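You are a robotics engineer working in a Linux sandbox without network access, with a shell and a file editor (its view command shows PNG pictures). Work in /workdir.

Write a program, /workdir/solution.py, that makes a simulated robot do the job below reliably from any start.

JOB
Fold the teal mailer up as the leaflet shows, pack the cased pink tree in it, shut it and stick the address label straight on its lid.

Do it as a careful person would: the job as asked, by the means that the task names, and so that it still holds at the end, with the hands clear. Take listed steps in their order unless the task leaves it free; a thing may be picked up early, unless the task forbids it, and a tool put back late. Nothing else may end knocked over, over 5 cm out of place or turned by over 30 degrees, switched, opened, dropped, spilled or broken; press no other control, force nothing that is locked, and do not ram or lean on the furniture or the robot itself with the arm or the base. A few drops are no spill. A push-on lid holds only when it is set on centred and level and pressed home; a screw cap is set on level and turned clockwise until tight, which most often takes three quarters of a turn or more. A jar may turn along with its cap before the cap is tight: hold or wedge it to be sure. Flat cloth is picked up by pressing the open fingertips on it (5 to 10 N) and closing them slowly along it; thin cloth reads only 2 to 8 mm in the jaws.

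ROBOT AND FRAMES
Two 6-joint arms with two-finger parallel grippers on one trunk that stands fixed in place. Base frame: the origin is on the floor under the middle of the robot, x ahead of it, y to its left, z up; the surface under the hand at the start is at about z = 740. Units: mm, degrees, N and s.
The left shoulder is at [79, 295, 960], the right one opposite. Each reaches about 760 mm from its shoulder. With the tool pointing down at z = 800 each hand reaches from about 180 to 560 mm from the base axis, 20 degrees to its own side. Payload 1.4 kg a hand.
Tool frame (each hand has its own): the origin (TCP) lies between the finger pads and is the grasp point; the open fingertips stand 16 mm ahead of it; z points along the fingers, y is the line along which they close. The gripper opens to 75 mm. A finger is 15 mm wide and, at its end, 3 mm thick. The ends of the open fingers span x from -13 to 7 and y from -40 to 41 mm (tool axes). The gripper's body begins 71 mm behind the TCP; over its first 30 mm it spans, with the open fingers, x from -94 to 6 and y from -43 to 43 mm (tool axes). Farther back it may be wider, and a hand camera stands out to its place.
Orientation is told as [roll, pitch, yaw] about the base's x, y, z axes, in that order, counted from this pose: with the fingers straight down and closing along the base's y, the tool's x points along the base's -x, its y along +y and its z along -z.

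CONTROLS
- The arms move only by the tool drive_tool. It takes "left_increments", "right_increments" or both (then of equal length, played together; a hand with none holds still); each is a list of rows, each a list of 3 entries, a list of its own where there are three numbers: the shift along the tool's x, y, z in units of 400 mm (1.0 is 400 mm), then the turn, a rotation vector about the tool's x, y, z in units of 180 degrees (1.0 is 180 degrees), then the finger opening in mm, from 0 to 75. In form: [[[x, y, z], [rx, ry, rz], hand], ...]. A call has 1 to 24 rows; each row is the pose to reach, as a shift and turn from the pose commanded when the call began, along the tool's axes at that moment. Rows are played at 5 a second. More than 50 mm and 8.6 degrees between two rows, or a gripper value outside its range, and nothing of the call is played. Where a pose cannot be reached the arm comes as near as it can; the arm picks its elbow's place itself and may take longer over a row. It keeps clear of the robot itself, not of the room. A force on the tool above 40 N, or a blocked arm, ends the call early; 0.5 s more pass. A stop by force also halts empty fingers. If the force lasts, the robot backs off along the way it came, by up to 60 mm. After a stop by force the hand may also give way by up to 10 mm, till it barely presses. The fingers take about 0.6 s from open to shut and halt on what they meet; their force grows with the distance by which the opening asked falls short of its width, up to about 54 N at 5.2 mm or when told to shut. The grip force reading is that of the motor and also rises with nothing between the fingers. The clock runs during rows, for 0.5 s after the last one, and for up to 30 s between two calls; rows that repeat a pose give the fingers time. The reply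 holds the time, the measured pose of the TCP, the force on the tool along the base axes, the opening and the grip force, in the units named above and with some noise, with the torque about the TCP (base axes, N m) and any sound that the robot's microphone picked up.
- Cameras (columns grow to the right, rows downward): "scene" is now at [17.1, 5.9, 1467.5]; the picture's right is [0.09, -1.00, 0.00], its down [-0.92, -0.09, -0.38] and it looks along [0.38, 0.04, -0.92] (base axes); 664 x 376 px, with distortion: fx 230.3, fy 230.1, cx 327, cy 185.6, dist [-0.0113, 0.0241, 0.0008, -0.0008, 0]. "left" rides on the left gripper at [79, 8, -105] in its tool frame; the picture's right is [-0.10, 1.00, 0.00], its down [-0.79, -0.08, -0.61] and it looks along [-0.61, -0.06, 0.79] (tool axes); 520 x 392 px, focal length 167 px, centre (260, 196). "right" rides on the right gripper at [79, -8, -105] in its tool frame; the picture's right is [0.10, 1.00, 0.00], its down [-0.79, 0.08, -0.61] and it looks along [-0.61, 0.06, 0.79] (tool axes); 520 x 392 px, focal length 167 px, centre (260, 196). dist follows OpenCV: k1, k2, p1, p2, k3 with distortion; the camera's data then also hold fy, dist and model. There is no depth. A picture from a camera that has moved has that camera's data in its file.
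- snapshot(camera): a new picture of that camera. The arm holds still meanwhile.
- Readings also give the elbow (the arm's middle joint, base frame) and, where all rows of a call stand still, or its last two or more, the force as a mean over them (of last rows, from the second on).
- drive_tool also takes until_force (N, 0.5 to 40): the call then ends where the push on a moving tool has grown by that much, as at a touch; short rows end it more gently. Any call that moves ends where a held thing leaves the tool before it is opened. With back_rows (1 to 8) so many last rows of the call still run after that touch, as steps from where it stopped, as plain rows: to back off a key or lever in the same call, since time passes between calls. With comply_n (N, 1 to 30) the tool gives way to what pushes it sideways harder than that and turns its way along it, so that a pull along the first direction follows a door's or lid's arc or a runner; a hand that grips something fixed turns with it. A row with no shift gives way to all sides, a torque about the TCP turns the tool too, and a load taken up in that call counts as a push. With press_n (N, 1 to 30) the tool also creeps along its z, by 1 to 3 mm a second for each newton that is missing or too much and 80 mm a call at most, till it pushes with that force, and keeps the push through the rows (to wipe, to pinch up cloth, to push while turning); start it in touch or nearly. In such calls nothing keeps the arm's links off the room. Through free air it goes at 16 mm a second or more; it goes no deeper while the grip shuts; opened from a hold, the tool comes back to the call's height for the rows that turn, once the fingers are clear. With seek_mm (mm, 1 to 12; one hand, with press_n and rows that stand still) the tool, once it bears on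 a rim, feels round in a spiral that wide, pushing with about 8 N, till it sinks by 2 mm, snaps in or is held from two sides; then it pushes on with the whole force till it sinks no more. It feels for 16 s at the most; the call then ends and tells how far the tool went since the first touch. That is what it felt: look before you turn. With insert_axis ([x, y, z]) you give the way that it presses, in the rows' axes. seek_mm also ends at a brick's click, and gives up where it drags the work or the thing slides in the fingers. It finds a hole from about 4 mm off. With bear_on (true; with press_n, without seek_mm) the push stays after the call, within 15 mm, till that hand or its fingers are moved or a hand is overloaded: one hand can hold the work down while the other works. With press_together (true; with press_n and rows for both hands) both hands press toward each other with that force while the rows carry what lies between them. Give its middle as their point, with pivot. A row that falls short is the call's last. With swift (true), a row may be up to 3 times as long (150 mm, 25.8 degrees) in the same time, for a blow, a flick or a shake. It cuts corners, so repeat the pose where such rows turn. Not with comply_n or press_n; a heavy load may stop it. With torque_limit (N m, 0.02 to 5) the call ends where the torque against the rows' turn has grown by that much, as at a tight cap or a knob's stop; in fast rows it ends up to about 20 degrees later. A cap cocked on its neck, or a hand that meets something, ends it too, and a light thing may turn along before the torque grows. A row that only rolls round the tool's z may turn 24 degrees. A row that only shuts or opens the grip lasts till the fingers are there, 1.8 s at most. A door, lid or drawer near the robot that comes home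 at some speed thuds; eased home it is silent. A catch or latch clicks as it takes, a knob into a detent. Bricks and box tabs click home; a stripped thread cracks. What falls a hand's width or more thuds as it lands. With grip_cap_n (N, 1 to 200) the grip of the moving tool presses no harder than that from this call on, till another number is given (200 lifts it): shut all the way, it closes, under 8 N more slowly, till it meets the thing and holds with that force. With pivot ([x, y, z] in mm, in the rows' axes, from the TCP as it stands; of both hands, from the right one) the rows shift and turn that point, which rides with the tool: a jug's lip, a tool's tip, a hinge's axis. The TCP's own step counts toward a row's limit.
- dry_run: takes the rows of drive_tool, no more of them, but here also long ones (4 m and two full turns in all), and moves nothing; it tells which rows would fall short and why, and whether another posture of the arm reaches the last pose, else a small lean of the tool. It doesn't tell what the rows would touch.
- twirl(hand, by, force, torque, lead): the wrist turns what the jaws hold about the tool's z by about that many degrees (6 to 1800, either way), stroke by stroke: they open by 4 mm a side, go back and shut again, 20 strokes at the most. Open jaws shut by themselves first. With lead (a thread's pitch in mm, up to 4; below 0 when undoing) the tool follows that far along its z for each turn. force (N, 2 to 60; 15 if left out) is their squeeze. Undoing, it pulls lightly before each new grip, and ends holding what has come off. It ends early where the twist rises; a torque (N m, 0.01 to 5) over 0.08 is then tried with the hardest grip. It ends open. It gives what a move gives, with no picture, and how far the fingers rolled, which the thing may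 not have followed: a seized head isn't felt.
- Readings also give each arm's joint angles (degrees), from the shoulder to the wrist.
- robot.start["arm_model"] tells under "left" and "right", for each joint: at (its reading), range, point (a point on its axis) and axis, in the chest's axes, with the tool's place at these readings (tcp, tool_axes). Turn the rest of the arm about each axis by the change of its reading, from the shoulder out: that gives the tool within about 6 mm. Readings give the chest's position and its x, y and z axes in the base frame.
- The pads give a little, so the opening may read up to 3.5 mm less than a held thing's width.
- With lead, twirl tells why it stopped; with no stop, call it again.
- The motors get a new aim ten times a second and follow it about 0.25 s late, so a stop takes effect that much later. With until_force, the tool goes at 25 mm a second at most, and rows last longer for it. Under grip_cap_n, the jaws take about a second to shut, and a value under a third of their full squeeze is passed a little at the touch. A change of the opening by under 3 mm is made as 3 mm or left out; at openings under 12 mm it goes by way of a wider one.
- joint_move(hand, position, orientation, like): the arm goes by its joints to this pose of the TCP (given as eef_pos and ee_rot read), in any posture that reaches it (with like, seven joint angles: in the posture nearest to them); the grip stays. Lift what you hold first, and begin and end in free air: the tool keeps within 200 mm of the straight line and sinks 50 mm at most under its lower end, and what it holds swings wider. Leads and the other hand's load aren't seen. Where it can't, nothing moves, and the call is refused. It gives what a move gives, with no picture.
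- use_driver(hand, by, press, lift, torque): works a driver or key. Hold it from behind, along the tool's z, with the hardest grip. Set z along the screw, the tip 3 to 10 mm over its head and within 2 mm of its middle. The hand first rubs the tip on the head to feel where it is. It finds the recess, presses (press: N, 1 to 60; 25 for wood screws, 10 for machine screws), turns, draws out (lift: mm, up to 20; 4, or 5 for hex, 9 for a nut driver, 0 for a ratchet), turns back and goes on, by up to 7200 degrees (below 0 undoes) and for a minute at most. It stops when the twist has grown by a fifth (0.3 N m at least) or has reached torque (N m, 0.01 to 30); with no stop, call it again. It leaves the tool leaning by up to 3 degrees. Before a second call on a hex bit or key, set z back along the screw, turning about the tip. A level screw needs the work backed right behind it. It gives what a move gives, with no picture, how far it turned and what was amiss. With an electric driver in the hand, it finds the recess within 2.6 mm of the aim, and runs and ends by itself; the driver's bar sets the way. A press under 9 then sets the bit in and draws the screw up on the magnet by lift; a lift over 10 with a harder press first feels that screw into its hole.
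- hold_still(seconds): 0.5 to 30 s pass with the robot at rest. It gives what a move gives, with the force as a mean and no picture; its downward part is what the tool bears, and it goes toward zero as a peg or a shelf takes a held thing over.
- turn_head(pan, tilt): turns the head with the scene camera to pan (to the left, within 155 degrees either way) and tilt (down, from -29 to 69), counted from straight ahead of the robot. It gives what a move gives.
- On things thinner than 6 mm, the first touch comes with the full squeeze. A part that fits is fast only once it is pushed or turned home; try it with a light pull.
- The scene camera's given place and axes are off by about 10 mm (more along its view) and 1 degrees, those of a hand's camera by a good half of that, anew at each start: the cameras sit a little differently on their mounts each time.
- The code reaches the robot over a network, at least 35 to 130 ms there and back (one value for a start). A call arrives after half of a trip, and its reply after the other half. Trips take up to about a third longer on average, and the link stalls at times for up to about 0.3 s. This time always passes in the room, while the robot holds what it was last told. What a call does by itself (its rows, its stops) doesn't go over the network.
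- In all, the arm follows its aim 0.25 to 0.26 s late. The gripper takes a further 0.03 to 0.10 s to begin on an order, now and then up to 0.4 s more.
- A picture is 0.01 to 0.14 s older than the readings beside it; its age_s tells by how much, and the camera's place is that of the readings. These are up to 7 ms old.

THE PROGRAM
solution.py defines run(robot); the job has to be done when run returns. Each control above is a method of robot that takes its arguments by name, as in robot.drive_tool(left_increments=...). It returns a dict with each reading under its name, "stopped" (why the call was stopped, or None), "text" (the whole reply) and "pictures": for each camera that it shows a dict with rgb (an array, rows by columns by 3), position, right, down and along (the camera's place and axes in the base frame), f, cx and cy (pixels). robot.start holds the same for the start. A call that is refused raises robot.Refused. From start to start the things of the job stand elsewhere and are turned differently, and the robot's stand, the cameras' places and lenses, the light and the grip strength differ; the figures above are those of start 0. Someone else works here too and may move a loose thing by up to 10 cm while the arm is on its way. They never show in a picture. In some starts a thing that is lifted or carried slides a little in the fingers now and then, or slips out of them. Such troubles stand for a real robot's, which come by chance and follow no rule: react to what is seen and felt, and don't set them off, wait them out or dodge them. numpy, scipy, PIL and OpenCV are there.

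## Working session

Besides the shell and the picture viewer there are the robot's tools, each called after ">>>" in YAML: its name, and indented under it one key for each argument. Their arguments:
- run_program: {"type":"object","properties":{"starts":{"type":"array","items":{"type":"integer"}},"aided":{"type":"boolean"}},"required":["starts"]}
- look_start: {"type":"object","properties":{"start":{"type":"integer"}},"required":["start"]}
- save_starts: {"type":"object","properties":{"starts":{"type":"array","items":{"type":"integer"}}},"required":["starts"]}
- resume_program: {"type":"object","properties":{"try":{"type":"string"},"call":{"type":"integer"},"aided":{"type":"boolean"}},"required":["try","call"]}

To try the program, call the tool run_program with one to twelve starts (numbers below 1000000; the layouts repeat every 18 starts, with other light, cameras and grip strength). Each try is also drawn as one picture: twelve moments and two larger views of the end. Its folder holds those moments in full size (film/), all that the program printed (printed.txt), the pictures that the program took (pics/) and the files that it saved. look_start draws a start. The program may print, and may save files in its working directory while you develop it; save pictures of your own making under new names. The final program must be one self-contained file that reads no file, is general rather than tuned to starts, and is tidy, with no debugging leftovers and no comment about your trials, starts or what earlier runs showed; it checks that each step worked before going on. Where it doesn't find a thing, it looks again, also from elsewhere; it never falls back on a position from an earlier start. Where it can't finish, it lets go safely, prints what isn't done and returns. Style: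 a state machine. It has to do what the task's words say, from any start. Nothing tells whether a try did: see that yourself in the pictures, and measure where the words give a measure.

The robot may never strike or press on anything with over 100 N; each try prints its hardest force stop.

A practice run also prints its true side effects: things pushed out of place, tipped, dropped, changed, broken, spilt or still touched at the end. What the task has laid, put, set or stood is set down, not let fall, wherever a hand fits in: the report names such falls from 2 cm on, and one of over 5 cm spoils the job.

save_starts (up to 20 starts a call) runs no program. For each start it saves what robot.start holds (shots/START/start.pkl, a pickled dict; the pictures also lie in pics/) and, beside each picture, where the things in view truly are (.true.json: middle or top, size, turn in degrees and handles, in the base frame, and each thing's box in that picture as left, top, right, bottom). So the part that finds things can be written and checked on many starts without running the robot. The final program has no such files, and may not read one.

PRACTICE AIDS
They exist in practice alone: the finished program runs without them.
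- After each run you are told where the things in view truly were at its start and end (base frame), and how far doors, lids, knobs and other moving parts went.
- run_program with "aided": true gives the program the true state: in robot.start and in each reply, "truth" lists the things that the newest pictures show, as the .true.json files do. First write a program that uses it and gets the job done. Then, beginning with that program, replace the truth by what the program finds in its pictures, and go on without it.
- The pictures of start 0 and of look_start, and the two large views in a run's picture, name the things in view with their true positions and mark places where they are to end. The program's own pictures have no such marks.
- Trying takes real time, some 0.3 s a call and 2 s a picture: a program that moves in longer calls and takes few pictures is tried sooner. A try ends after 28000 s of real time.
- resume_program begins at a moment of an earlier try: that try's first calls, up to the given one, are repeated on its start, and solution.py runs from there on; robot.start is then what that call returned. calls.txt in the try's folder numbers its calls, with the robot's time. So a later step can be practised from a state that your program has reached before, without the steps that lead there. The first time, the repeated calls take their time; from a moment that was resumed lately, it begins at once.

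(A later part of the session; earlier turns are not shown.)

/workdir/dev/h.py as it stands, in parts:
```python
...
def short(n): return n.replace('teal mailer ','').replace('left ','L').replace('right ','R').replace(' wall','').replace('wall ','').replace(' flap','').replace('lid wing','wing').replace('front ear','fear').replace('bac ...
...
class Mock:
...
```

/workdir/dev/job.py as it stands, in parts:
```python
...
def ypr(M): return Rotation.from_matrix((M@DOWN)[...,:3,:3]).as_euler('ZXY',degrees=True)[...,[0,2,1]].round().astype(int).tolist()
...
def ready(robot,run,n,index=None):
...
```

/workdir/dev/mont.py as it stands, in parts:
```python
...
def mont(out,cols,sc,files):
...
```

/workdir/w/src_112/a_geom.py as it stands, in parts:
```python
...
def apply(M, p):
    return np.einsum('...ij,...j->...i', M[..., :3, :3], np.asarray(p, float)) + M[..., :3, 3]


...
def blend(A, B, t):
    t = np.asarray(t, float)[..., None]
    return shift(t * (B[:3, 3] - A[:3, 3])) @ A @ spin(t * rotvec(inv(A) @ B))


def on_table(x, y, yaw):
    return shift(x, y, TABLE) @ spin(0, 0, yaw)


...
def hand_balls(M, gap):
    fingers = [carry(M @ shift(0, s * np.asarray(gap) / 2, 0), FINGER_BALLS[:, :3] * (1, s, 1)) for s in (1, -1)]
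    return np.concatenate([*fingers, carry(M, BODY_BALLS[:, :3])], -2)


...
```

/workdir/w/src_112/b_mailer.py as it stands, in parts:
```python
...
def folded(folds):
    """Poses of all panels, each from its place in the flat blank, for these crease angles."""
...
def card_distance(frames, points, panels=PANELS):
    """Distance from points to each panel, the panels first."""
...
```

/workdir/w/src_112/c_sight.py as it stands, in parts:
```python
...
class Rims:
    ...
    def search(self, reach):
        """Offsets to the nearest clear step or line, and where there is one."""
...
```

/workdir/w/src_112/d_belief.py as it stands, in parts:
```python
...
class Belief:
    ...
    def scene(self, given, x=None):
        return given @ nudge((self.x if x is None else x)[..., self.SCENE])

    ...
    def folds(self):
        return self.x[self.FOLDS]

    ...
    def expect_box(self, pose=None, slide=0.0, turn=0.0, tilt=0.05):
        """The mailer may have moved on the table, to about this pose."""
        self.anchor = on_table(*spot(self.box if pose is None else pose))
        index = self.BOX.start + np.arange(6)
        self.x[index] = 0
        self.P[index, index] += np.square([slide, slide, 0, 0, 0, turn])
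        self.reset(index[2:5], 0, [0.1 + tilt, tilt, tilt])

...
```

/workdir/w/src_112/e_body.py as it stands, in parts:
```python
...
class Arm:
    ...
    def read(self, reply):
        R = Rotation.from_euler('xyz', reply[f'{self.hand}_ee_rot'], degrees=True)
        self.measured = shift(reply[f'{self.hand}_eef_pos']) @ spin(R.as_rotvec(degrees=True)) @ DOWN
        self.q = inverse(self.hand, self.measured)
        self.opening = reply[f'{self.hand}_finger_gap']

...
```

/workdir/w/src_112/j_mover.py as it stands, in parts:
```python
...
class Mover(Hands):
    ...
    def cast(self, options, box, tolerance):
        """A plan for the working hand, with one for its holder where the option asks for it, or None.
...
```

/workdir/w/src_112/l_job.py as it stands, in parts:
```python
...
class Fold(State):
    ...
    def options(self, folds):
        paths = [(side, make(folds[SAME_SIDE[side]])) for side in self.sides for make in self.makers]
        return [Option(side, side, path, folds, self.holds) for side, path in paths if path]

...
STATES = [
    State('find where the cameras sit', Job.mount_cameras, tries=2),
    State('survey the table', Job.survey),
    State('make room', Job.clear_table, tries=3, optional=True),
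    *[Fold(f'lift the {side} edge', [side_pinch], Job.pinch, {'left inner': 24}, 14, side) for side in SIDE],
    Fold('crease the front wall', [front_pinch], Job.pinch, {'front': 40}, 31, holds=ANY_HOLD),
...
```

```bash
cd /workdir; cat > dev/t78.py <<'E'
"ear pokes: the last strive lines and the result"
import re,glob,sys
for d in sorted(sum((glob.glob('/workdir/runs/'+p) for p in sys.argv[1:]),[])):
    L=open(d+'/log.txt').read().split('\n'); start=0
    for i,l in enumerate(L):
        if l.startswith('##'):
            m=re.search(r'fold in the (\w+) (\w+) ear',l)
            if m:
                S=m[1][0].upper(); h=S.lower(); seg=L[start:i]; nm=S+m[2][0]+'ear'
                s=[x for x in seg if f' {h} [' in x and 'strive<poke' in x]
                if s:
                    res=[re.search(nm+r' (\S+)',x) for x in seg if 'LOOK' in x][-2:]
                    w=[re.search(m[2]+r' (\S+)',x) for x in seg if 'LOOK' in x]
                    e=[[float(v) for v in re.search(r'err \[(.*?)\]',x)[1].split()] for x in s]
                    print(d.split('/')[-1].replace('start',''),s[0].split()[0],nm,len(s),'max',round(max(sum(v*v for v in x)**.5 for x in e)),'last',e[-1],*[r[1] for r in res if r],'wall',w[0] and w[0][1],w[-1] and w[-1][1])
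            start=i+1
E
python3 dev/t78.py '111_*' '112_*' | cut -c1-170
```

```text
111_36 349 Lbear 9 max 5 last [0.4, 0.3, -0.5] 76/49 ?/76 wall 56/58 ?/51
111_36 425 Lfear 9 max 7 last [-0.2, -0.9, 0.5] 79/78 ?/78 wall ?/80 ?/75
111_36 454 Rbear 10 max 22 last [5.5, -0.7, 8.3] 85/88 85/88 wall 52/51 ?/45
111_36 483 Rfear 9 max 6 last [-1.2, 0.4, 0.4] 76/78 ?/78 wall 75/75 ?/76
111_39 357 Lbear 9 max 6 last [1.0, -1.1, 1.6] 76/79 ?/78 wall 63/63 ?/58
111_39 431 Lfear 9 max 3 last [-0.7, -1.5, -2.7] 81/82 81/81 wall ?/81 76/76
111_39 461 Rbear 9 max 4 last [1.4, 1.3, 2.0] 78/79 ?/79 wall 57/57 ?/58
111_39 489 Rfear 9 max 3 last [-2.4, 0.5, 1.9] 77/77 ?/78 wall 76/77 75/76
111_79 488 Lbear 9 max 6 last [4.9, 1.9, 1.8] 76/118 ?/78 wall 67/65 ?/64
111_79 568 Lfear 9 max 5 last [-3.0, -0.8, -2.7] 81/114 81/82 wall ?/82 ?/77
111_79 598 Rbear 10 max 15 last [2.2, -2.0, -3.4] 74/76 ?/76 wall 61/61 ?/51
111_79 630 Rfear 9 max 5 last [-0.1, 0.5, -2.2] 78/80 ?/76 wall 77/78 ?/77
112_20 414 Lbear 9 max 4 last [1.4, 1.3, -1.2] 77/80 77/80 wall 58/60 ?/55
112_20 443 Lfear 9 max 4 last [-0.7, -0.7, 0.9] 76/77 ?/77 wall 81/79 ?/79
112_20 493 Rbear 10 max 27 last [11.7, -0.3, 8.2] 86/87 86/88 wall 54/55 ?/45
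112_20 570 Rfear 9 max 6 last [-4.5, -2.7, -2.1] 78/79 ?/78 wall ?/82 ?/76
112_22 373 Lbear 9 max 7 last [1.5, -2.0, 2.8] 76/75 ?/77 wall 66/70 ?/65
112_22 450 Lfear 9 max 7 last [-2.8, 0.3, -1.5] 78/80 78/79 wall ?/79 ?/78
112_22 480 Rbear 9 max 6 last [5.2, -3.2, 1.6] 77/79 ?/79 wall 60/60 ?/59
112_22 509 Rfear 9 max 4 last [-2.4, -2.2, -1.4] 75/76 ?/74 wall 77/80 ?/77
112_23 345 Lbear 9 max 7 last [5.1, 1.0, 0.2] 78/80 ?/80 wall 78/80 ?/72
112_23 376 Lfear 9 max 5 last [1.2, -1.8, 1.6] 75/39 ?/76 wall 80/80 ?/78
112_23 425 Rbear 9 max 3 last [1.2, -0.9, 1.3] 77/77 ?/78 wall 71/72 ?/72
112_23 454 Rfear 9 max 4 last [-0.7, 0.6, 0.1] 79/81 ?/81 wall 81/82 ?/76
112_26 342 Lbear 9 max 12 last [9.1, 2.2, 8.2] 73/74 ?/74 wall 65/66 ?/56
112_26 372 Lfear 9 max 9 last [-4.7, 2.2, 3.1] 75/74 ?/75 wall 80/80 ?/76
112_26 425 Rbear 9 max 7 last [3.8, -1.0, 4.1] 76/78 76/79 wall 56/56 ?/58
112_26 454 Rfear 9 max 7 last [-4.5, 0.0, 5.4] 76/74 76/77 wall 80/81 ?/75
112_28 322 Lbear 9 max 3 last [2.9, 0.7, 1.6] 75/76 ?/77 wall 70/70 ?/64
112_28 370 Lfear 9 max 5 last [-2.9, -0.3, -3.5] 81/81 ?/82 wall 80/81 ?/77
112_28 400 Rbear 9 max 5 last [1.2, 0.9, 3.7] 76/78 ?/79 wall 63/64 ?/64
112_28 430 Rfear 9 max 6 last [0.0, 0.5, 2.9] 79/78 ?/79 wall 76/77 ?/76
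112_54 370 Lbear 9 max 4 last [-0.6, 0.5, -3.0] 76/78 ?/77 wall 61/61 ?/59
112_54 418 Lfear 9 max 6 last [-0.3, -1.9, -0.4] 80/79 ?/80 wall 80/80 ?/77
112_54 448 Rbear 9 max 6 last [5.3, -0.9, 1.5] 77/78 77/79 wall 57/57 ?/54
112_54 476 Rfear 9 max 6 last [-3.0, -1.5, 0.5] 77/78 ?/79 wall 76/77 ?/76
112_70 490 Lbear 9 max 3 last [1.2, -0.2, -0.4] 76/78 ?/79 wall 60/60 ?/55
112_70 518 Lfear 9 max 4 last [-1.2, -0.6, -0.5] 76/74 ?/76 wall 81/81 ?/78
112_70 568 Rbear 9 max 5 last [-0.6, 1.9, 0.2] 76/77 ?/77 wall 55/56 ?/54
112_70 596 Rfear 9 max 9 last [-1.9, 1.1, -2.2] 79/78 ?/79 wall 81/83 ?/79
112_97 502 Lbear 9 max 4 last [1.0, 0.3, -1.5] 76/44 ?/78 wall 77/81 ?/74
112_97 579 Lfear 9 max 5 last [-2.0, 0.3, -1.9] 78/81 ?/79 wall ?/80 ?/77
112_97 609 Rbear 9 max 5 last [2.9, -3.2, 0.8] 74/75 ?/75 wall 72/75 ?/61
112_97 637 Rfear 10 max 5 last [0.6, 0.7, 2.3] 79/80 ?/80 wall 76/78 ?/76
```

```bash
cd /workdir; cat src/e_body.py
```

```text
from contextlib import suppress
from copy import deepcopy
from functools import partial
from operator import attrgetter
from scipy.sparse import csgraph, csr_array
from scipy.spatial.distance import cdist
from dd_room import *

# ---------------------------------------------------------------------------
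# Moving the arms to true poses, and looking
# ---------------------------------------------------------------------------

RAISED = np.array([-20, -5, 90, 75, 90, 0.0])   # joint angles of an arm that is high over the table


class Trouble(Exception):
    """A step has not gone as it should."""


class Slip(Trouble):
    """What a hand held has left it."""


class Stroke:
    """Poses for a tool to pass, with its opening and the force that its point `at` exerts at each."""

    def __init__(self, poses, gap=None, force=(0, 0, 0), at=None):
        self.poses, self.at = np.reshape(poses, (-1, 4, 4)), at
        self.gaps = None if gap is None else np.broadcast_to(gap, len(self.poses))
        self.forces = np.broadcast_to(force, (len(self.poses), 3))

    def end(self):
        return Stroke(self.poses[-1], None if self.gaps is None else self.gaps[-1], self.forces[-1], self.at)


class Arm:
    def __init__(self, hand, start):
        self.hand, self.gap, self.held, self.contact = hand, 75.0, np.zeros((0, 4)), TIP
        self.read(start)
        self.adopt()
        self.given_mount = inv(self.measured) @ View(start['pictures'][hand]).given
        self.mount = self.given_mount

    def read(self, reply):
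        R = Rotation.from_euler('xyz', reply[f'{self.hand}_ee_rot'], degrees=True)
        self.measured = shift(reply[f'{self.hand}_eef_pos']) @ spin(R.as_rotvec(degrees=True)) @ DOWN
        self.q = inverse(self.hand, self.measured)
        self.opening = reply[f'{self.hand}_finger_gap']

    def adopt(self):
        """Take the measured pose as the commanded one."""
        self.command, self.goal, self.force, self.lead = self.measured, self.q, np.zeros(3), np.zeros(6)

    @property
    def load(self):
        """Torques of the motors beyond the arm's weight."""
        return STIFFNESS * np.radians(inverse(self.hand, self.command) - self.q)

    def lead_rows(self, goals):
        """How far each joint's command has to be ahead of it, against friction."""
        leads = []
        for step in np.diff(np.vstack([self.goal, goals]), axis=0):
            moving = abs(step) > 0.02
            self.lead = np.where(moving, np.clip(self.lead + 2 * step, -FRICTION, FRICTION), self.lead)
            leads.append(self.lead)
        return np.array(leads)


def loaded(hand, q, contact, force):
    """The joint commands with which a point of the tool exerts a force while the arm stands at q."""
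    torques = (levers(hand, q, apply(forward(hand, q), contact)) @ force[..., None])[..., 0]
    return q + torques * (FLEX + np.degrees(1 / STIFFNESS))


def joined(ball_sets):
    return tuple(np.concatenate(part) for part in zip(*ball_sets))


def ball_distance(points, centres, radii):
    flat = points.reshape(-1, 3)
    parts = np.array_split(flat, 1 + len(flat) * len(radii) // 10 ** 6)
    return np.concatenate([(cdist(part, centres) - radii).min(1) for part in parts]).reshape(points.shape[:-1])


def row_count(A, B, pace, turn):
    return int(np.ceil(max(norm(B[:3, 3] - A[:3, 3]) / pace, norm(rotvec(inv(A) @ B)) / turn, 1e-6)))


class Body:
    """The robot together with what is believed about it and the mailer."""

    def __init__(self, robot):
        self.robot, self.belief, self.room = robot, Belief(), None
        self.arms = {hand: Arm(hand, robot.start) for hand in SIDE}
        self.random, self.clicked = np.random.default_rng(0), False
        self.shunned, self.mishaps = [], []   # poses of a hand and spots of the mailer with which the present job failed

    def call(self, control, **arguments):
        try:
            reply = getattr(self.robot, control)(**arguments)
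        except self.robot.Refused as refusal:
            raise Trouble(f'{control} was refused: {refusal}')
        if 'time_s' in reply:
            for arm in self.arms.values():
                arm.read(reply)
        self.clicked |= any(line.startswith('heard') and 'click' in line for line in reply['text'].splitlines())
        return reply

    def tool(self, hand):
        arm = self.arms[hand]
        return self.belief.tool(hand, arm.q, arm.load)

    def aim(self, hand):
        return self.belief.tool(hand, self.arms[hand].goal)

    def balls_at(self, hand, q, gap, load=0):
        """Balls that cover an arm and what it holds."""
        (centres, radii), held = self.belief.balls(hand, q, gap, load), self.arms[hand].held
        return np.concatenate([centres, carry(self.belief.tool(hand, q, load), held[:, :3])], -2), np.r_[radii, held[:, 3]]

    def balls(self, hand):
        arm = self.arms[hand]
        return self.balls_at(hand, arm.q, max(arm.opening, 0), arm.load)

    def wait(self, seconds):
        for part in np.diff(np.linspace(0, seconds, int(np.ceil(seconds / 30)) + 1)):
            self.call('hold_still', seconds=float(part))

    def play(self, tracks, rest=0, **options):
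        """Play rows of (joint goals, openings, forces) for one hand or both; returns the replies' text."""
        commands, gaps = {}, {}
        for hand, (goals, openings, forces) in tracks.items():
            arm = self.arms[hand]
            q = loaded(hand, goals, arm.contact, forces) + arm.lead_rows(goals)
            commands[hand] = np.concatenate([[arm.command], forward(hand, np.clip(q, Q_MIN + 1, Q_MAX - 1))])
            gaps[hand] = np.clip(openings, 0, 75)
            arm.goal, arm.gap, arm.force = goals[-1], gaps[hand][-1], forces[-1]
        rows = []
        for i in range(len(goals)):
            count = max(row_count(C[i], C[i + 1], 48, 8.4) for C in commands.values())
            rows += [{hand: (blend(C[i], C[i + 1], (k + 1) / count), gaps[hand][i]) for hand, C in commands.items()}
                     for k in range(count)]
        rows += rest * rows[-1:]
        text = ''
        for first in range(0, len(rows), 24):
            chunk = rows[first:first + 24]
            for hand in tracks:
                steps = inv(self.arms[hand].command) @ np.array([row[hand][0] for row in chunk])
                options[f'{hand}_increments'] = [
                    [(step[:3, 3] / 400).tolist(), (rotvec(step) / 180).tolist(), float(row[hand][1])]
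                    for step, row in zip(steps, chunk)]
            reply = self.call('drive_tool', **options)
            text += reply['text']
            if reply['stopped'] or 'out of reach' in reply['text']:
                for hand in tracks:
                    self.arms[hand].adopt()
                reason = reply['stopped'] or 'out of reach'
                raise (Slip if 'left the tool' in reason else Trouble)(f'a move ended early: {reason}')
            for hand in tracks:
                self.arms[hand].command = chunk[-1][hand][0]
        return text

    def move(self, strokes, sliding=False, **options):
        """Move the tools along straight lines through the poses of their strokes. Where card is meant to be
        sliding in the fingers, a stop for that is passed over."""
        for _ in range(4 * sliding):
            with suppress(Slip):
                return self.trace(strokes, **options)
            strokes = {hand: stroke.end() for hand, stroke in strokes.items()}
        return self.trace(strokes, **options)

    def trace(self, strokes, pace=20, turn=5, rest=0, **options):
        keys = {}
        for hand, stroke in strokes.items():
            arm = self.arms[hand]
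            arm.contact = arm.contact if stroke.at is None else stroke.at
            gaps = np.full(len(stroke.poses), arm.gap) if stroke.gaps is None else stroke.gaps
            keys[hand] = (np.concatenate([[self.aim(hand)], stroke.poses]), np.r_[arm.gap, gaps],
                          np.vstack([arm.force, stroke.forces]))
        parts = {hand: [] for hand in keys}
        for i in range(len(stroke.poses)):
            count = max(max(row_count(poses[i], poses[i + 1], pace, turn), int(norm(forces[i + 1] - forces[i]) / 5))
                        for poses, _, forces in keys.values())
            t = np.arange(1, count + 1) / count
            for hand, (poses, gaps, forces) in keys.items():
                goals = self.belief.joints(hand, blend(poses[i], poses[i + 1], t))
                if joint_margin(goals).min() < -6:
                    raise Trouble(f'the {hand} hand cannot follow its path')
                parts[hand].append((goals, gaps[i] + t * (gaps[i + 1] - gaps[i]),
                                    forces[i] + t[:, None] * (forces[i + 1] - forces[i])))
        return self.play({hand: [np.concatenate(p) for p in zip(*parts[hand])] for hand in parts}, rest, **options)

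    def go(self, hand, poses, gap=None, force=(0, 0, 0), at=None, **options):
        return self.move({hand: Stroke(poses, gap, force, at)}, **options)

    def can_take(self, hand, pose, force):
        """Tells if the command for a pose and a force stays within the joints' range and off the trunk."""
        command = loaded(hand, self.belief.joints(hand, pose), TIP, force)
        return joint_margin(command) > 1.5 and (off_trunk(arm_balls(hand, command, 0)[0]) - RADII).min() > BERTH - 4

    def grip(self, hand, gap, rest=3, **options):
        arm = self.arms[hand]
        return self.play({hand: (arm.goal[None], np.array([gap]), arm.force[None])}, rest, **options)

    def settle(self, hand, pose=None, within=0.8):
        """In free air, trim the command until the fingertips are where they should be."""
        arm = self.arms[hand]
        if pose is not None:
            self.go(hand, pose, rest=1)
        for _ in range(4):
            if norm(apply(arm.measured, TIP) - apply(forward(hand, arm.goal), TIP)) < within:
                return
            miss = arm.goal - arm.q
            arm.lead = np.clip(arm.lead + miss + 0.5 * FRICTION * np.sign(miss) * (abs(miss) > 0.08), -1.2, 1.2)
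            self.grip(hand, arm.gap, rest=1)

    def distances(self, centres, others):
        """Distances of points from the things on the table, the table, the trunk and the other arm's balls."""
        table = centres[..., 2] - TABLE
        things = self.room.obstacles(centres) if self.room else table
        return things, table, off_trunk(centres) - BERTH / 2, ball_distance(centres, *others) - 10

    def clearance(self, hand, q, gap):
        """Distances of an arm at the readings q from the mailer, and those other distances."""
        centres, radii = self.balls_at(hand, q, gap)
        card = card_distance(self.belief.box @ folded(self.belief.folds), centres).min(0)
        return (np.stack([card, *self.distances(centres, self.balls(OTHER[hand]))], -2) - radii).min(-1)

    def free_way(self, hand, start, end, gap):
        """Joint angles that lead through free air from one posture to another, by a road map whose roads are
        checked as they are needed. Near its ends the way may be about as tight as they are."""
        ends = np.array([start, end])
        tight, tools = np.minimum(self.clearance(hand, ends, gap), 25), self.belief.tool(hand, ends)
        marks = np.array([TIP, WRIST_CENTRE])

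        def lack(q):
            if not len(q):
                return np.zeros(0)
            away = norm(carry(self.belief.tool(hand, q), marks)[:, None] - carry(tools, marks)).mean(-1)
            needed = np.minimum((tight + away[..., None] / 8).min(1) - 3, 22)
            return np.maximum((needed - self.clearance(hand, q, gap)).max(1), -joint_margin(q))

        def road(a, b):
            return np.linspace(a, b, int(abs(b - a).max() / 1.5) + 2)[1:]

        if lack(road(start, end)).max() <= 0:
            return road(start, end)
        height, lean = grid((15, 40, 90, 150), (0, 0.5, 1)).T[..., None]
        above = shift(0, 0, (1 - lean) * height) @ tools @ shift(0, 0, -lean * height)
        share = np.array([0.15, 0.3, 0.6, 1])[:, None, None]
        nodes = np.vstack([ends, *self.belief.joints(hand, above), *(ends + share * (RAISED - ends)),
                           *(ends + share * (RAISED - ends) * (0, 1, 1, 1, 0, 0))])
        for allowed in (0, 0, 0, 3, 6, 12):
            nodes = nodes[(lack(nodes) <= allowed) | (np.arange(len(nodes)) < 2)]
            nodes = nodes[np.r_[:min(len(nodes), 40), max(len(nodes) - 40, 40):len(nodes)]]
            lengths, checked = cdist(*2 * [nodes * (1, 1, 1, 0.6, 0.6, 0.4)]) ** 1.2 + 8, set()
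            first, second = np.triu_indices(len(nodes), 1)
            for t in (0.5, 0.25, 0.75):
                free = lack(nodes[first] + t * (nodes[second] - nodes[first])) <= allowed
                lengths[first[~free], second[~free]] = lengths[second[~free], first[~free]] = 0
                first, second = first[free], second[free]
            for _ in range(100):
                before, chain = csgraph.dijkstra(lengths, indices=1, return_predecessors=True)[1], [0]
                while chain[-1] not in (1, -9999):
                    chain.append(before[chain[-1]])
                if chain[-1] != 1:
                    break
                for a, b in zip(chain, chain[1:]):
                    if (a, b) not in checked and lack(road(nodes[a], nodes[b])).max() > allowed:
                        lengths[a, b] = lengths[b, a] = 0
                        break
                    checked.add((a, b))
                else:
                    return np.vstack([road(nodes[a], nodes[b]) for a, b in zip(chain, chain[1:])])
            seeds = ends[self.random.integers(2, size=80)]
            seeds += self.random.random((80, 1)) ** 2 * (nodes[self.random.integers(len(nodes), size=80)] - seeds)
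            steps = self.random.normal((0, -0.4, -0.4, 0, 0, 0), 1, seeds.shape) * self.random.uniform(2, 15, (80, 1))
            nodes = np.vstack([nodes, seeds + steps])
        raise Trouble(f'no free way for the {hand} hand')

    def travel(self, hand, pose, gap=None):
        """Take a hand through free air to a pose, slowly where it passes near things."""
        arm = self.arms[hand]
        gap = arm.gap if gap is None else gap
        start, end = arm.goal, self.belief.joints(hand, pose)
        if joint_margin(end) < 0:
            raise Trouble(f'the {hand} hand cannot reach its place')
        if gap < arm.gap - 3:
            self.grip(hand, gap, rest=2)
        q = self.free_way(hand, start, end, arm.opening if len(arm.held) else arm.gap)
        tools = forward(hand, np.vstack([start, q]))
        haste = np.clip(self.clearance(hand, q, arm.gap)[:, :2].min(1) / 45, 0.3, 1)
        effort = np.cumsum(np.maximum(norm(np.diff(tools[:, :3, 3], axis=0)) / 36,
                                      norm(rotvec(inv(tools[:-1]) @ tools[1:])) / 8) / haste)
        marks = np.linspace(0, effort[-1], int(effort[-1]) + 2)[1:]
        q = vec(*[np.interp(marks, np.r_[0, effort], column) for column in np.vstack([start, q]).T])
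        self.play({hand: (q, np.full(len(q), arm.gap), np.zeros((len(q), 3)))}, rest=1)
        if gap != arm.gap:
            self.grip(hand, gap, rest=2)

    def snapshot(self, camera):
        return View(self.call('snapshot', camera=camera)['pictures'][camera])

    def camera(self, name, view, x=None):
        """The true pose of the camera that took a picture just now."""
        if name == 'scene':
            return self.belief.scene(view.given, x)
        arm = self.arms[name]
        return self.belief.tool(name, inverse(name, view.given @ inv(arm.given_mount)), arm.load, x) @ arm.mount

    def both_arms(self):
        return joined(map(self.balls, SIDE))

    def sight(self, name, view):
        riding = np.concatenate([np.full(len(self.balls(hand)[1]), hand == name) for hand in SIDE])
        return view, partial(self.camera, name, view), np.repeat((0.3, 0.03) if name == 'scene' else (0.7, 0.15), 3), riding

    def look(self, *cameras, guesses=(), views=None):
        """Learn from the pictures of these cameras if the mailer fits them. Each guess (crease angles by name)
        is tried too. A poor fit is tried again with more doubt. A panel that is not seen is sought, if a guess
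        names it or all cameras are looking."""
        views = views or {name: self.snapshot(name) for name in cameras}
        sights, balls, belief = [self.sight(*item) for item in views.items()], self.both_arms(), self.belief
        belief.doubt()

        def attempt(guess, doubt=0, first=None, handicap=8):
            trial = deepcopy(belief)
            trial.doubt(doubt)
            trial.x = trial.x if first is None else first.copy()
            for crease, angle in guess.items():
                trial.expect_fold(crease, angle, 7)
            for _ in range(3):
                fit = trial.fit(sights, balls)
                moved, trial.x = abs(fit.x - trial.x).max(), fit.x
                if moved < 3:
                    break
            fit.merit -= handicap
            return fit

        by_merit = attrgetter('merit')
        best = max([attempt({}, handicap=0), *map(attempt, guesses)], key=by_merit)
        for doubt in (6, 15, 40):
            if best.share < 0.72:
                best = max(best, attempt({}, doubt, handicap=20), key=by_merit)
        named = np.array([len(views) > 2 or any(panel.name in guess for guess in guesses) for panel in PANELS])
        sought = belief.locked | (abs(belief.folds) < 2) | ~named
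        while best.share > 0.35 and sought.sum() < len(PANELS) and (suspects := best.suspects(~sought)):
            sought[suspects[0]] = True
            angle = best.scan(suspects[0])
            if abs(angle - best.folds[suspects[0]]) > 5:
                best = max(best, attempt({PANELS[suspects[0]].name: angle}, 2, best.x, 14), key=by_merit)
        if best.good:
            belief.x, belief.P = best.x, best.P
        return best
```

```bash
cd /workdir; cat src/a_geom.py | sed -n '/^FINGER_BALLS/,$p' | head -90; cat dev/mk.py; sed -n '/^class Mock/,/^def /p' dev/h.py | head -60
```

```text
FINGER_BALLS = np.array([(x, y, z, r) for z, y, r, xs in (
    (13, 0, 3.5, (3, -5)), (5, 0, 4.5, (2, -7, -14)), (-6, 1, 6, (1, -10, -21)),
    (-19, 3, 8, (0, -14, -27)), (-34, 6, 10, (-2, -20, -37)), (-52, 11, 13, (-4, -24, -44, -64)))
    for x in xs], float)
BODY_BALLS = np.array(
    [(x, y, -74, 15) for x in (-6, -31, -56, -81) for y in (-31, -10, 10, 31)]
    + [(-82, 0, -93, 17)] + [(-44, 0, z, 33) for z in (-105, -135, -165)]
    + [(x, 0, -113, 13) for x in (0, 20, 40, 60)] + [(86, 0, -114, 25)], float)
ARM_BALLS = [np.array([(0, 0, z, 48) for z in (50, 100, 155, 210, 264)], float),
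             np.array([(x, 0, 57, 42) for x in (10, 60, 110, 160, 205)], float),
             np.array([(5, 0, -8, 48), (45, 0, -74, 35), (78, 0, -74, 35)], float)]
FINGERS = 2 * len(FINGER_BALLS)
RADII = np.concatenate([FINGER_BALLS, FINGER_BALLS, BODY_BALLS, *ARM_BALLS])[:, 3]
HAND_BALLS = FINGERS + len(BODY_BALLS)


def hand_balls(M, gap):
    fingers = [carry(M @ shift(0, s * np.asarray(gap) / 2, 0), FINGER_BALLS[:, :3] * (1, s, 1)) for s in (1, -1)]
    return np.concatenate([*fingers, carry(M, BODY_BALLS[:, :3])], -2)


def off_trunk(centres):
    """How far an arm's balls are from the plate, and those of its hand also from the shoulders."""
    distance, hand = beyond(PLATE, centres), centres[..., :HAND_BALLS, :]
    posts = np.maximum(norm(abs(hand[..., :2]) - shoulder('left')[:2]) - 62, hand[..., 2] - 1030)
    distance[..., :HAND_BALLS] = np.minimum(distance[..., :HAND_BALLS], posts)
    return distance


def arm_balls(hand, q, gap):
    """Centres and radii of balls that cover an arm, the fingers first."""
    F = links(hand, q)
    return np.concatenate([hand_balls(F[-1], gap)] + [carry(M, b[:, :3]) for M, b in zip(F, ARM_BALLS)], -2), RADII
"python3 mk.py RUN N INDEX [stop]: the job on the mock robot from a checkpoint"
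from job import *
a=sys.argv; os.makedirs('/tmp/mock',exist_ok=True); os.chdir('/tmp/mock')
resume(Mock(),a[1],int(a[2]),int(a[3]) if len(a)>3 else None,a[4] if len(a)>4 else None)
class Mock:
    "perfectly tracking robot without pictures"
    Refused=Refused; mock=True; case=False
    def __init__(s): s.start=pickle.load(open('/workdir/shots/8/start.pkl','rb')); s.t=0; s.rows=[]; s.b=None; s.cmd={h:Arm(h,s.start).command for h in SIDE}; s.gap={h:75 for h in SIDE}
    def reply(s):
        r={'time_s':s.t,'stopped':None,'text':''}
        for h in SIDE:
            M=s.cmd[h]
            if s.b and norm(s.b.arms[h].force)>0: M=forward(h,s.b.arms[h].goal)
            r.update({h+'_eef_pos':M[:3,3],h+'_ee_rot':Rotation.from_matrix((M@DOWN)[:3,:3]).as_euler('xyz',degrees=True),h+'_finger_gap':max(s.gap[h],50 if s.case else 2.2),h+'_ft_force':[0,0,0],h+'_grasp_force':0})
        return r
    def hold_still(s,seconds): s.t+=seconds; return s.reply()
    def turn_head(s,**k): return s.reply()
    def snapshot(s,camera):
        p=dict(s.start['pictures'][camera])
        if camera in SIDE:
            C=s.cmd[camera]@Arm(camera,s.start).given_mount; p.update(position=C[:3,3],right=C[:3,0],down=C[:3,1],along=C[:3,2])
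        return {'pictures':{camera:p},'text':''}
    def drive_tool(s,**k):
        if 'grip_cap_n' in k: s.case=k['grip_cap_n'] in (18,14)
        for h in SIDE:
            R=k.get(h+'_increments')
            if not R: continue
            assert len(R)<=24
            M=np.array([s.cmd[h]@shift(np.array(r[0])*400)@spin(np.array(r[1])*180) for r in R]); q=inverse(h,M)
            c,rad=arm_balls(h,q,np.array([r[2] for r in R])); d=(off_trunk(c)-rad).min()
            if s.b:
                cl=s.b.clearance(h,s.b.arms[h].goal,R[-1][2])
                if cl[1:3].min()<-2 or cl[4]<-8: print('  MOCK clear',h,cl)
            if joint_margin(q).min()<1.5 or d<8: print('  MOCK limit',h,joint_margin(q).min().round(1),'plate',d.round(1),q[joint_margin(q).argmin()])
            s.cmd[h]=M[-1]; s.gap[h]=R[-1][2]
        s.t+=.2*len(R or k.get('left_increments'))+.5; return s.reply()
class NoFit:
    share=1.;good=True;agrees=np.ones(99,bool);rims=None;change=np.zeros(23);gain=np.zeros((59,23));prior=spread=np.eye(23)
    def support(s,n): return 50,50
_load=load
def load(robot,run,n):
```

View /workdir/runs/112_start20/fit490.jpg

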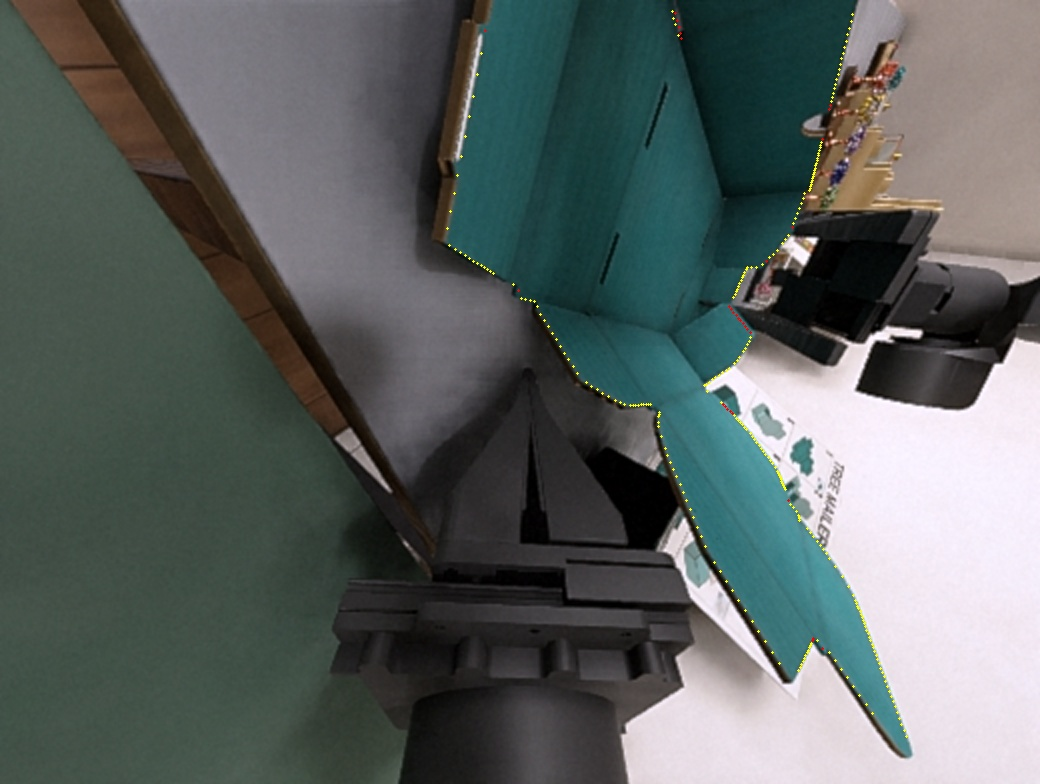

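```bash
cd /workdir/dev; cat > t79.py <<'E'
"clearance along a poke between its stages"
from job import *
a=sys.argv; os.makedirs('/tmp/mock',exist_ok=True); os.chdir('/tmp/mock')
b=ready(Mock(),a[1],int(a[2]),int(a[3])); B=b.belief
B.expect_box(on_table(*map(float,a[4:7])),1,1)
st=STATES[b.index]; p=b.cast(st.options(B.folds),B.box,-2)
print(p.slack,ypr(p.local))
F=p.path.folds[:,SAME_SIDE[p.side]]
for i in range(len(F)-1):
    for t in (0,.33,.66):
        M=blend(p.local[i],p.local[i+1],t); f=F[i]+t*(F[i+1]-F[i]); c=hand_balls(M,0)
        d=card_distance(folded(f),c)-RADII[:HAND_BALLS]
        o=np.argsort(d.min(1))[:4]
        print(i,t,apply(M,TIP).round(),[(short(PANELS[k].name),int(d[k].argmin()),round(d[k].min())) for k in o])
print(FINGERS,HAND_BALLS)
E
export OMP_NUM_THREADS=1 OPENBLAS_NUM_THREADS=1; python3 t79.py 112_start20 461 11 420 -118 -30; grep -n "use rr" ../runs/111_start36/printed.txt | cut -c1-120 | head -5; grep -n "^[0-9]*-[0-9]* \[11\]" ../runs/111_start36/printed.txt | cut -c1-160
```

```text
0.2043238078197822 [[45, -20, 50], [45, -10, 60], [30, 0, 60], [15, 0, 60], [0, 10, 60], [0, 0, 60], [0, -10, 60], [-15, 0, 60], [-15, 0, 60], [-15, 0, 60]]
0 0 [  87. -121.    6.] [('Rbear', 8, 7), ('Rwing', 47, 13), ('Router', 0, 22), ('Rtop', 0, 26)]
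0 0.33 [  83. -121.    8.] [('Rbear', 8, 5), ('Rwing', 47, 14), ('Router', 0, 19), ('Rtop', 0, 23)]
0 0.66 [  79. -121.   11.] [('Rbear', 5, 3), ('Rwing', 47, 14), ('Router', 0, 17), ('Rtop', 0, 20)]
1 0 [  75. -120.   13.] [('Rbear', 0, 0), ('Router', 0, 15), ('Rwing', 47, 16), ('Rtop', 0, 20)]
1 0.33 [  72. -120.   15.] [('Rbear', 0, 0), ('Router', 0, 14), ('Rwing', 47, 15), ('Rtop', 0, 22)]
1 0.66 [  69. -120.   17.] [('Rbear', 0, 0), ('Rwing', 47, 14), ('Router', 0, 14), ('Rtop', 2, 21)]
2 0 [  66. -120.   19.] [('Rbear', 0, 0), ('Rwing', 47, 13), ('Router', 0, 15), ('Rtop', 2, 23)]
2 0.33 [  63. -119.   21.] [('Rbear', 0, 0), ('Rwing', 47, 15), ('Router', 0, 17), ('Rtop', 2, 25)]
2 0.66 [  60. -118.   23.] [('Rbear', 0, 0), ('Rwing', 47, 18), ('Router', 0, 19), ('Rtop', 23, 26)]
3 0 [  58. -117.   25.] [('Rbear', 0, 1), ('Router', 0, 21), ('Rinner', 36, 22), ('Rwing', 51, 22)]
3 0.33 [  55. -114.   27.] [('Rbear', 0, 1), ('Rinner', 36, 18), ('Router', 1, 22), ('Rwing', 51, 23)]
3 0.66 [  53. -112.   28.] [('Rbear', 0, 1), ('Rinner', 36, 14), ('Rwing', 51, 23), ('Router', 1, 23)]
4 0 [  50. -110.   30.] [('Rbear', 0, 1), ('Rinner', 36, 11), ('Rwing', 47, 23), ('Router', 1, 25)]
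4 0.33 [  49. -107.   31.] [('Rbear', 0, 1), ('Rinner', 36, 9), ('Rwing', 17, 22), ('Router', 1, 26)]
4 0.66 [  47. -104.   32.] [('Rbear', 0, 1), ('Rinner', 36, 9), ('Rwing', 17, 21), ('Router', 1, 28)]
5 0 [  45. -101.   34.] [('Rbear', 0, 1), ('Rinner', 36, 11), ('Rwing', 17, 22), ('back', 1, 29)]
5 0.33 [ 44. -97.  35.] [('Rbear', 0, 0), ('Rinner', 36, 13), ('Rwing', 17, 23), ('back', 4, 28)]
5 0.66 [ 43. -94.  35.] [('Rbear', 0, 0), ('Rinner', 36, 15), ('Rwing', 17, 24), ('back', 4, 28)]
6 0 [ 42. -90.  36.] [('Rbear', 0, 0), ('Rinner', 36, 17), ('Rwing', 17, 27), ('back', 4, 28)]
6 0.33 [ 41. -87.  36.] [('Rbear', 0, 0), ('Rinner', 40, 18), ('back', 4, 27), ('Rwing', 17, 27)]
6 0.66 [ 40. -83.  36.] [('Rbear', 0, 0), ('Rinner', 40, 19), ('back', 4, 26), ('Rwing', 17, 27)]
7 0 [ 39. -79.  36.] [('Rbear', 0, 0), ('Rinner', 40, 20), ('back', 4, 26), ('Rwing', 17, 27)]
7 0.33 [ 37. -74.  35.] [('Rbear', 1, 0), ('Rinner', 44, 21), ('Rwing', 51, 25), ('back', 4, 26)]
7 0.66 [ 35. -69.  34.] [('Rbear', 1, 0), ('Rinner', 44, 22), ('Rwing', 51, 23), ('back', 25, 26)]
8 0 [ 34. -65.  34.] [('Rbear', 1, 0), ('Rwing', 51, 20), ('Rinner', 44, 23), ('back', 25, 26)]
8 0.33 [ 35. -61.  32.] [('Rbear', 1, 0), ('Rwing', 51, 17), ('Rinner', 44, 24), ('back', 25, 24)]
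8 0.66 [ 37. -58.  31.] [('Rbear', 1, 0), ('Rwing', 51, 13), ('back', 25, 22), ('Rinner', 44, 24)]
36 61
9:  use rr 3 [[0, -35, 3], [0, -35, -47]] at [385.  40.  20.] 0s
38:  use rr 1 [[30, 10, 60], [-15, 0, 60]] hold bottom 64 6 at [418. -81. -30.] 2s
40:  use rr 1 [[135, 30, -10], [150, -40, -30]] hold bottom 64 5 at [408. -73. -35.] 1s
39:443-473 [11] fold in the right back ear: True | back ?/45 Rbear 85/88 Rinner 54/56 | box 400 -83 -36 est 408 -73 -35 64s 471M
```

```bash
cd /workdir; ls runs/112_start20/pics | head -12 | tr '\n' ' '; ls runs/112_start20/pics | wc -l; cat dev/mont.py dev/crop.py
```

```text
000_left.json 000_left.png 000_right.json 000_right.png 000_scene.json 000_scene.png 003_left.json 003_left.png 006_left.json 006_left.png 008_left.json 008_left.png 460
import sys,cv2,numpy as np,glob,os
# usage: mont.py out cols scale files...
def mont(out,cols,sc,files):
    ims=[]
    for f in files:
        im=cv2.imread(f) if isinstance(f,str) else f
        im=cv2.resize(im,None,fx=sc,fy=sc,interpolation=cv2.INTER_CUBIC if sc>1 else cv2.INTER_AREA)
        if isinstance(f,str): cv2.putText(im,os.path.basename(f)[:-4],(3,14),0,0.5,(0,255,255),1)
        ims.append(im)
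    H=max(i.shape[0] for i in ims);W=max(i.shape[1] for i in ims)
    rows=(len(ims)+cols-1)//cols
    o=np.zeros((rows*H,cols*W,3),np.uint8)
    for k,i in enumerate(ims): o[k//cols*H:k//cols*H+i.shape[0],k%cols*W:k%cols*W+i.shape[1]]=i
    cv2.imwrite(out,o)
if __name__=='__main__': mont(sys.argv[1],int(sys.argv[2]),float(sys.argv[3]),sys.argv[4:])
import cv2,glob,sys
sys.path.insert(0,'/workdir/dev'); from mont import mont
# crop.py pattern first last x0 y0 x1 y1 scale cols
import os; R=sorted(glob.glob("/workdir/runs/"+os.environ.get("R","")+"*"))[-1]; a=sys.argv; fs=sorted(glob.glob(f'{R}/pics/*{a[1]}.png'))[int(a[2]):int(a[3]) or None]; x0,y0,x1,y1=map(int,a[4:8]); ims=[]
for f in fs:
    im=cv2.imread(f)[y0:y1,x0:x1].copy(); im=cv2.resize(im,None,fx=float(a[8]),fy=float(a[8]),interpolation=cv2.INTER_CUBIC); cv2.putText(im,f.split('/')[-1][:-4],(3,14),0,.5,(0,255,255),1); ims.append(im)
mont('/workdir/w/a.png',int(a[9]),1,ims)
```

```bash
cd /workdir; cat > dev/t80.py <<'E'
"ball model over the scene pictures in which a hand is shut"
from job import *
import json
a=sys.argv; b=ready(Mock(),a[1],int(a[2]))
fs=sorted(glob.glob(f'/workdir/runs/{a[1]}/pics/*scene.png'))
print(len(fs)); ims=[]
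for f in fs[int(a[3]):int(a[4])]:
    im=cv2.imread(f); ims.append(cv2.resize(im[60:330,380:664],None,fx=2,fy=2,interpolation=cv2.INTER_CUBIC)); cv2.putText(ims[-1],f[-14:],(3,14),0,.5,(0,255,255),1)
from mont import mont
mont('/workdir/w/a.png',3,1,ims)
E
cd dev; export OMP_NUM_THREADS=1; python3 t80.py 112_start20 461 26 32; python3 mont.py ../w/b.png 2 1.5 ../runs/112_start20/pics/003_left.png ../runs/112_start20/pics/008_left.png
```

```text
52
```

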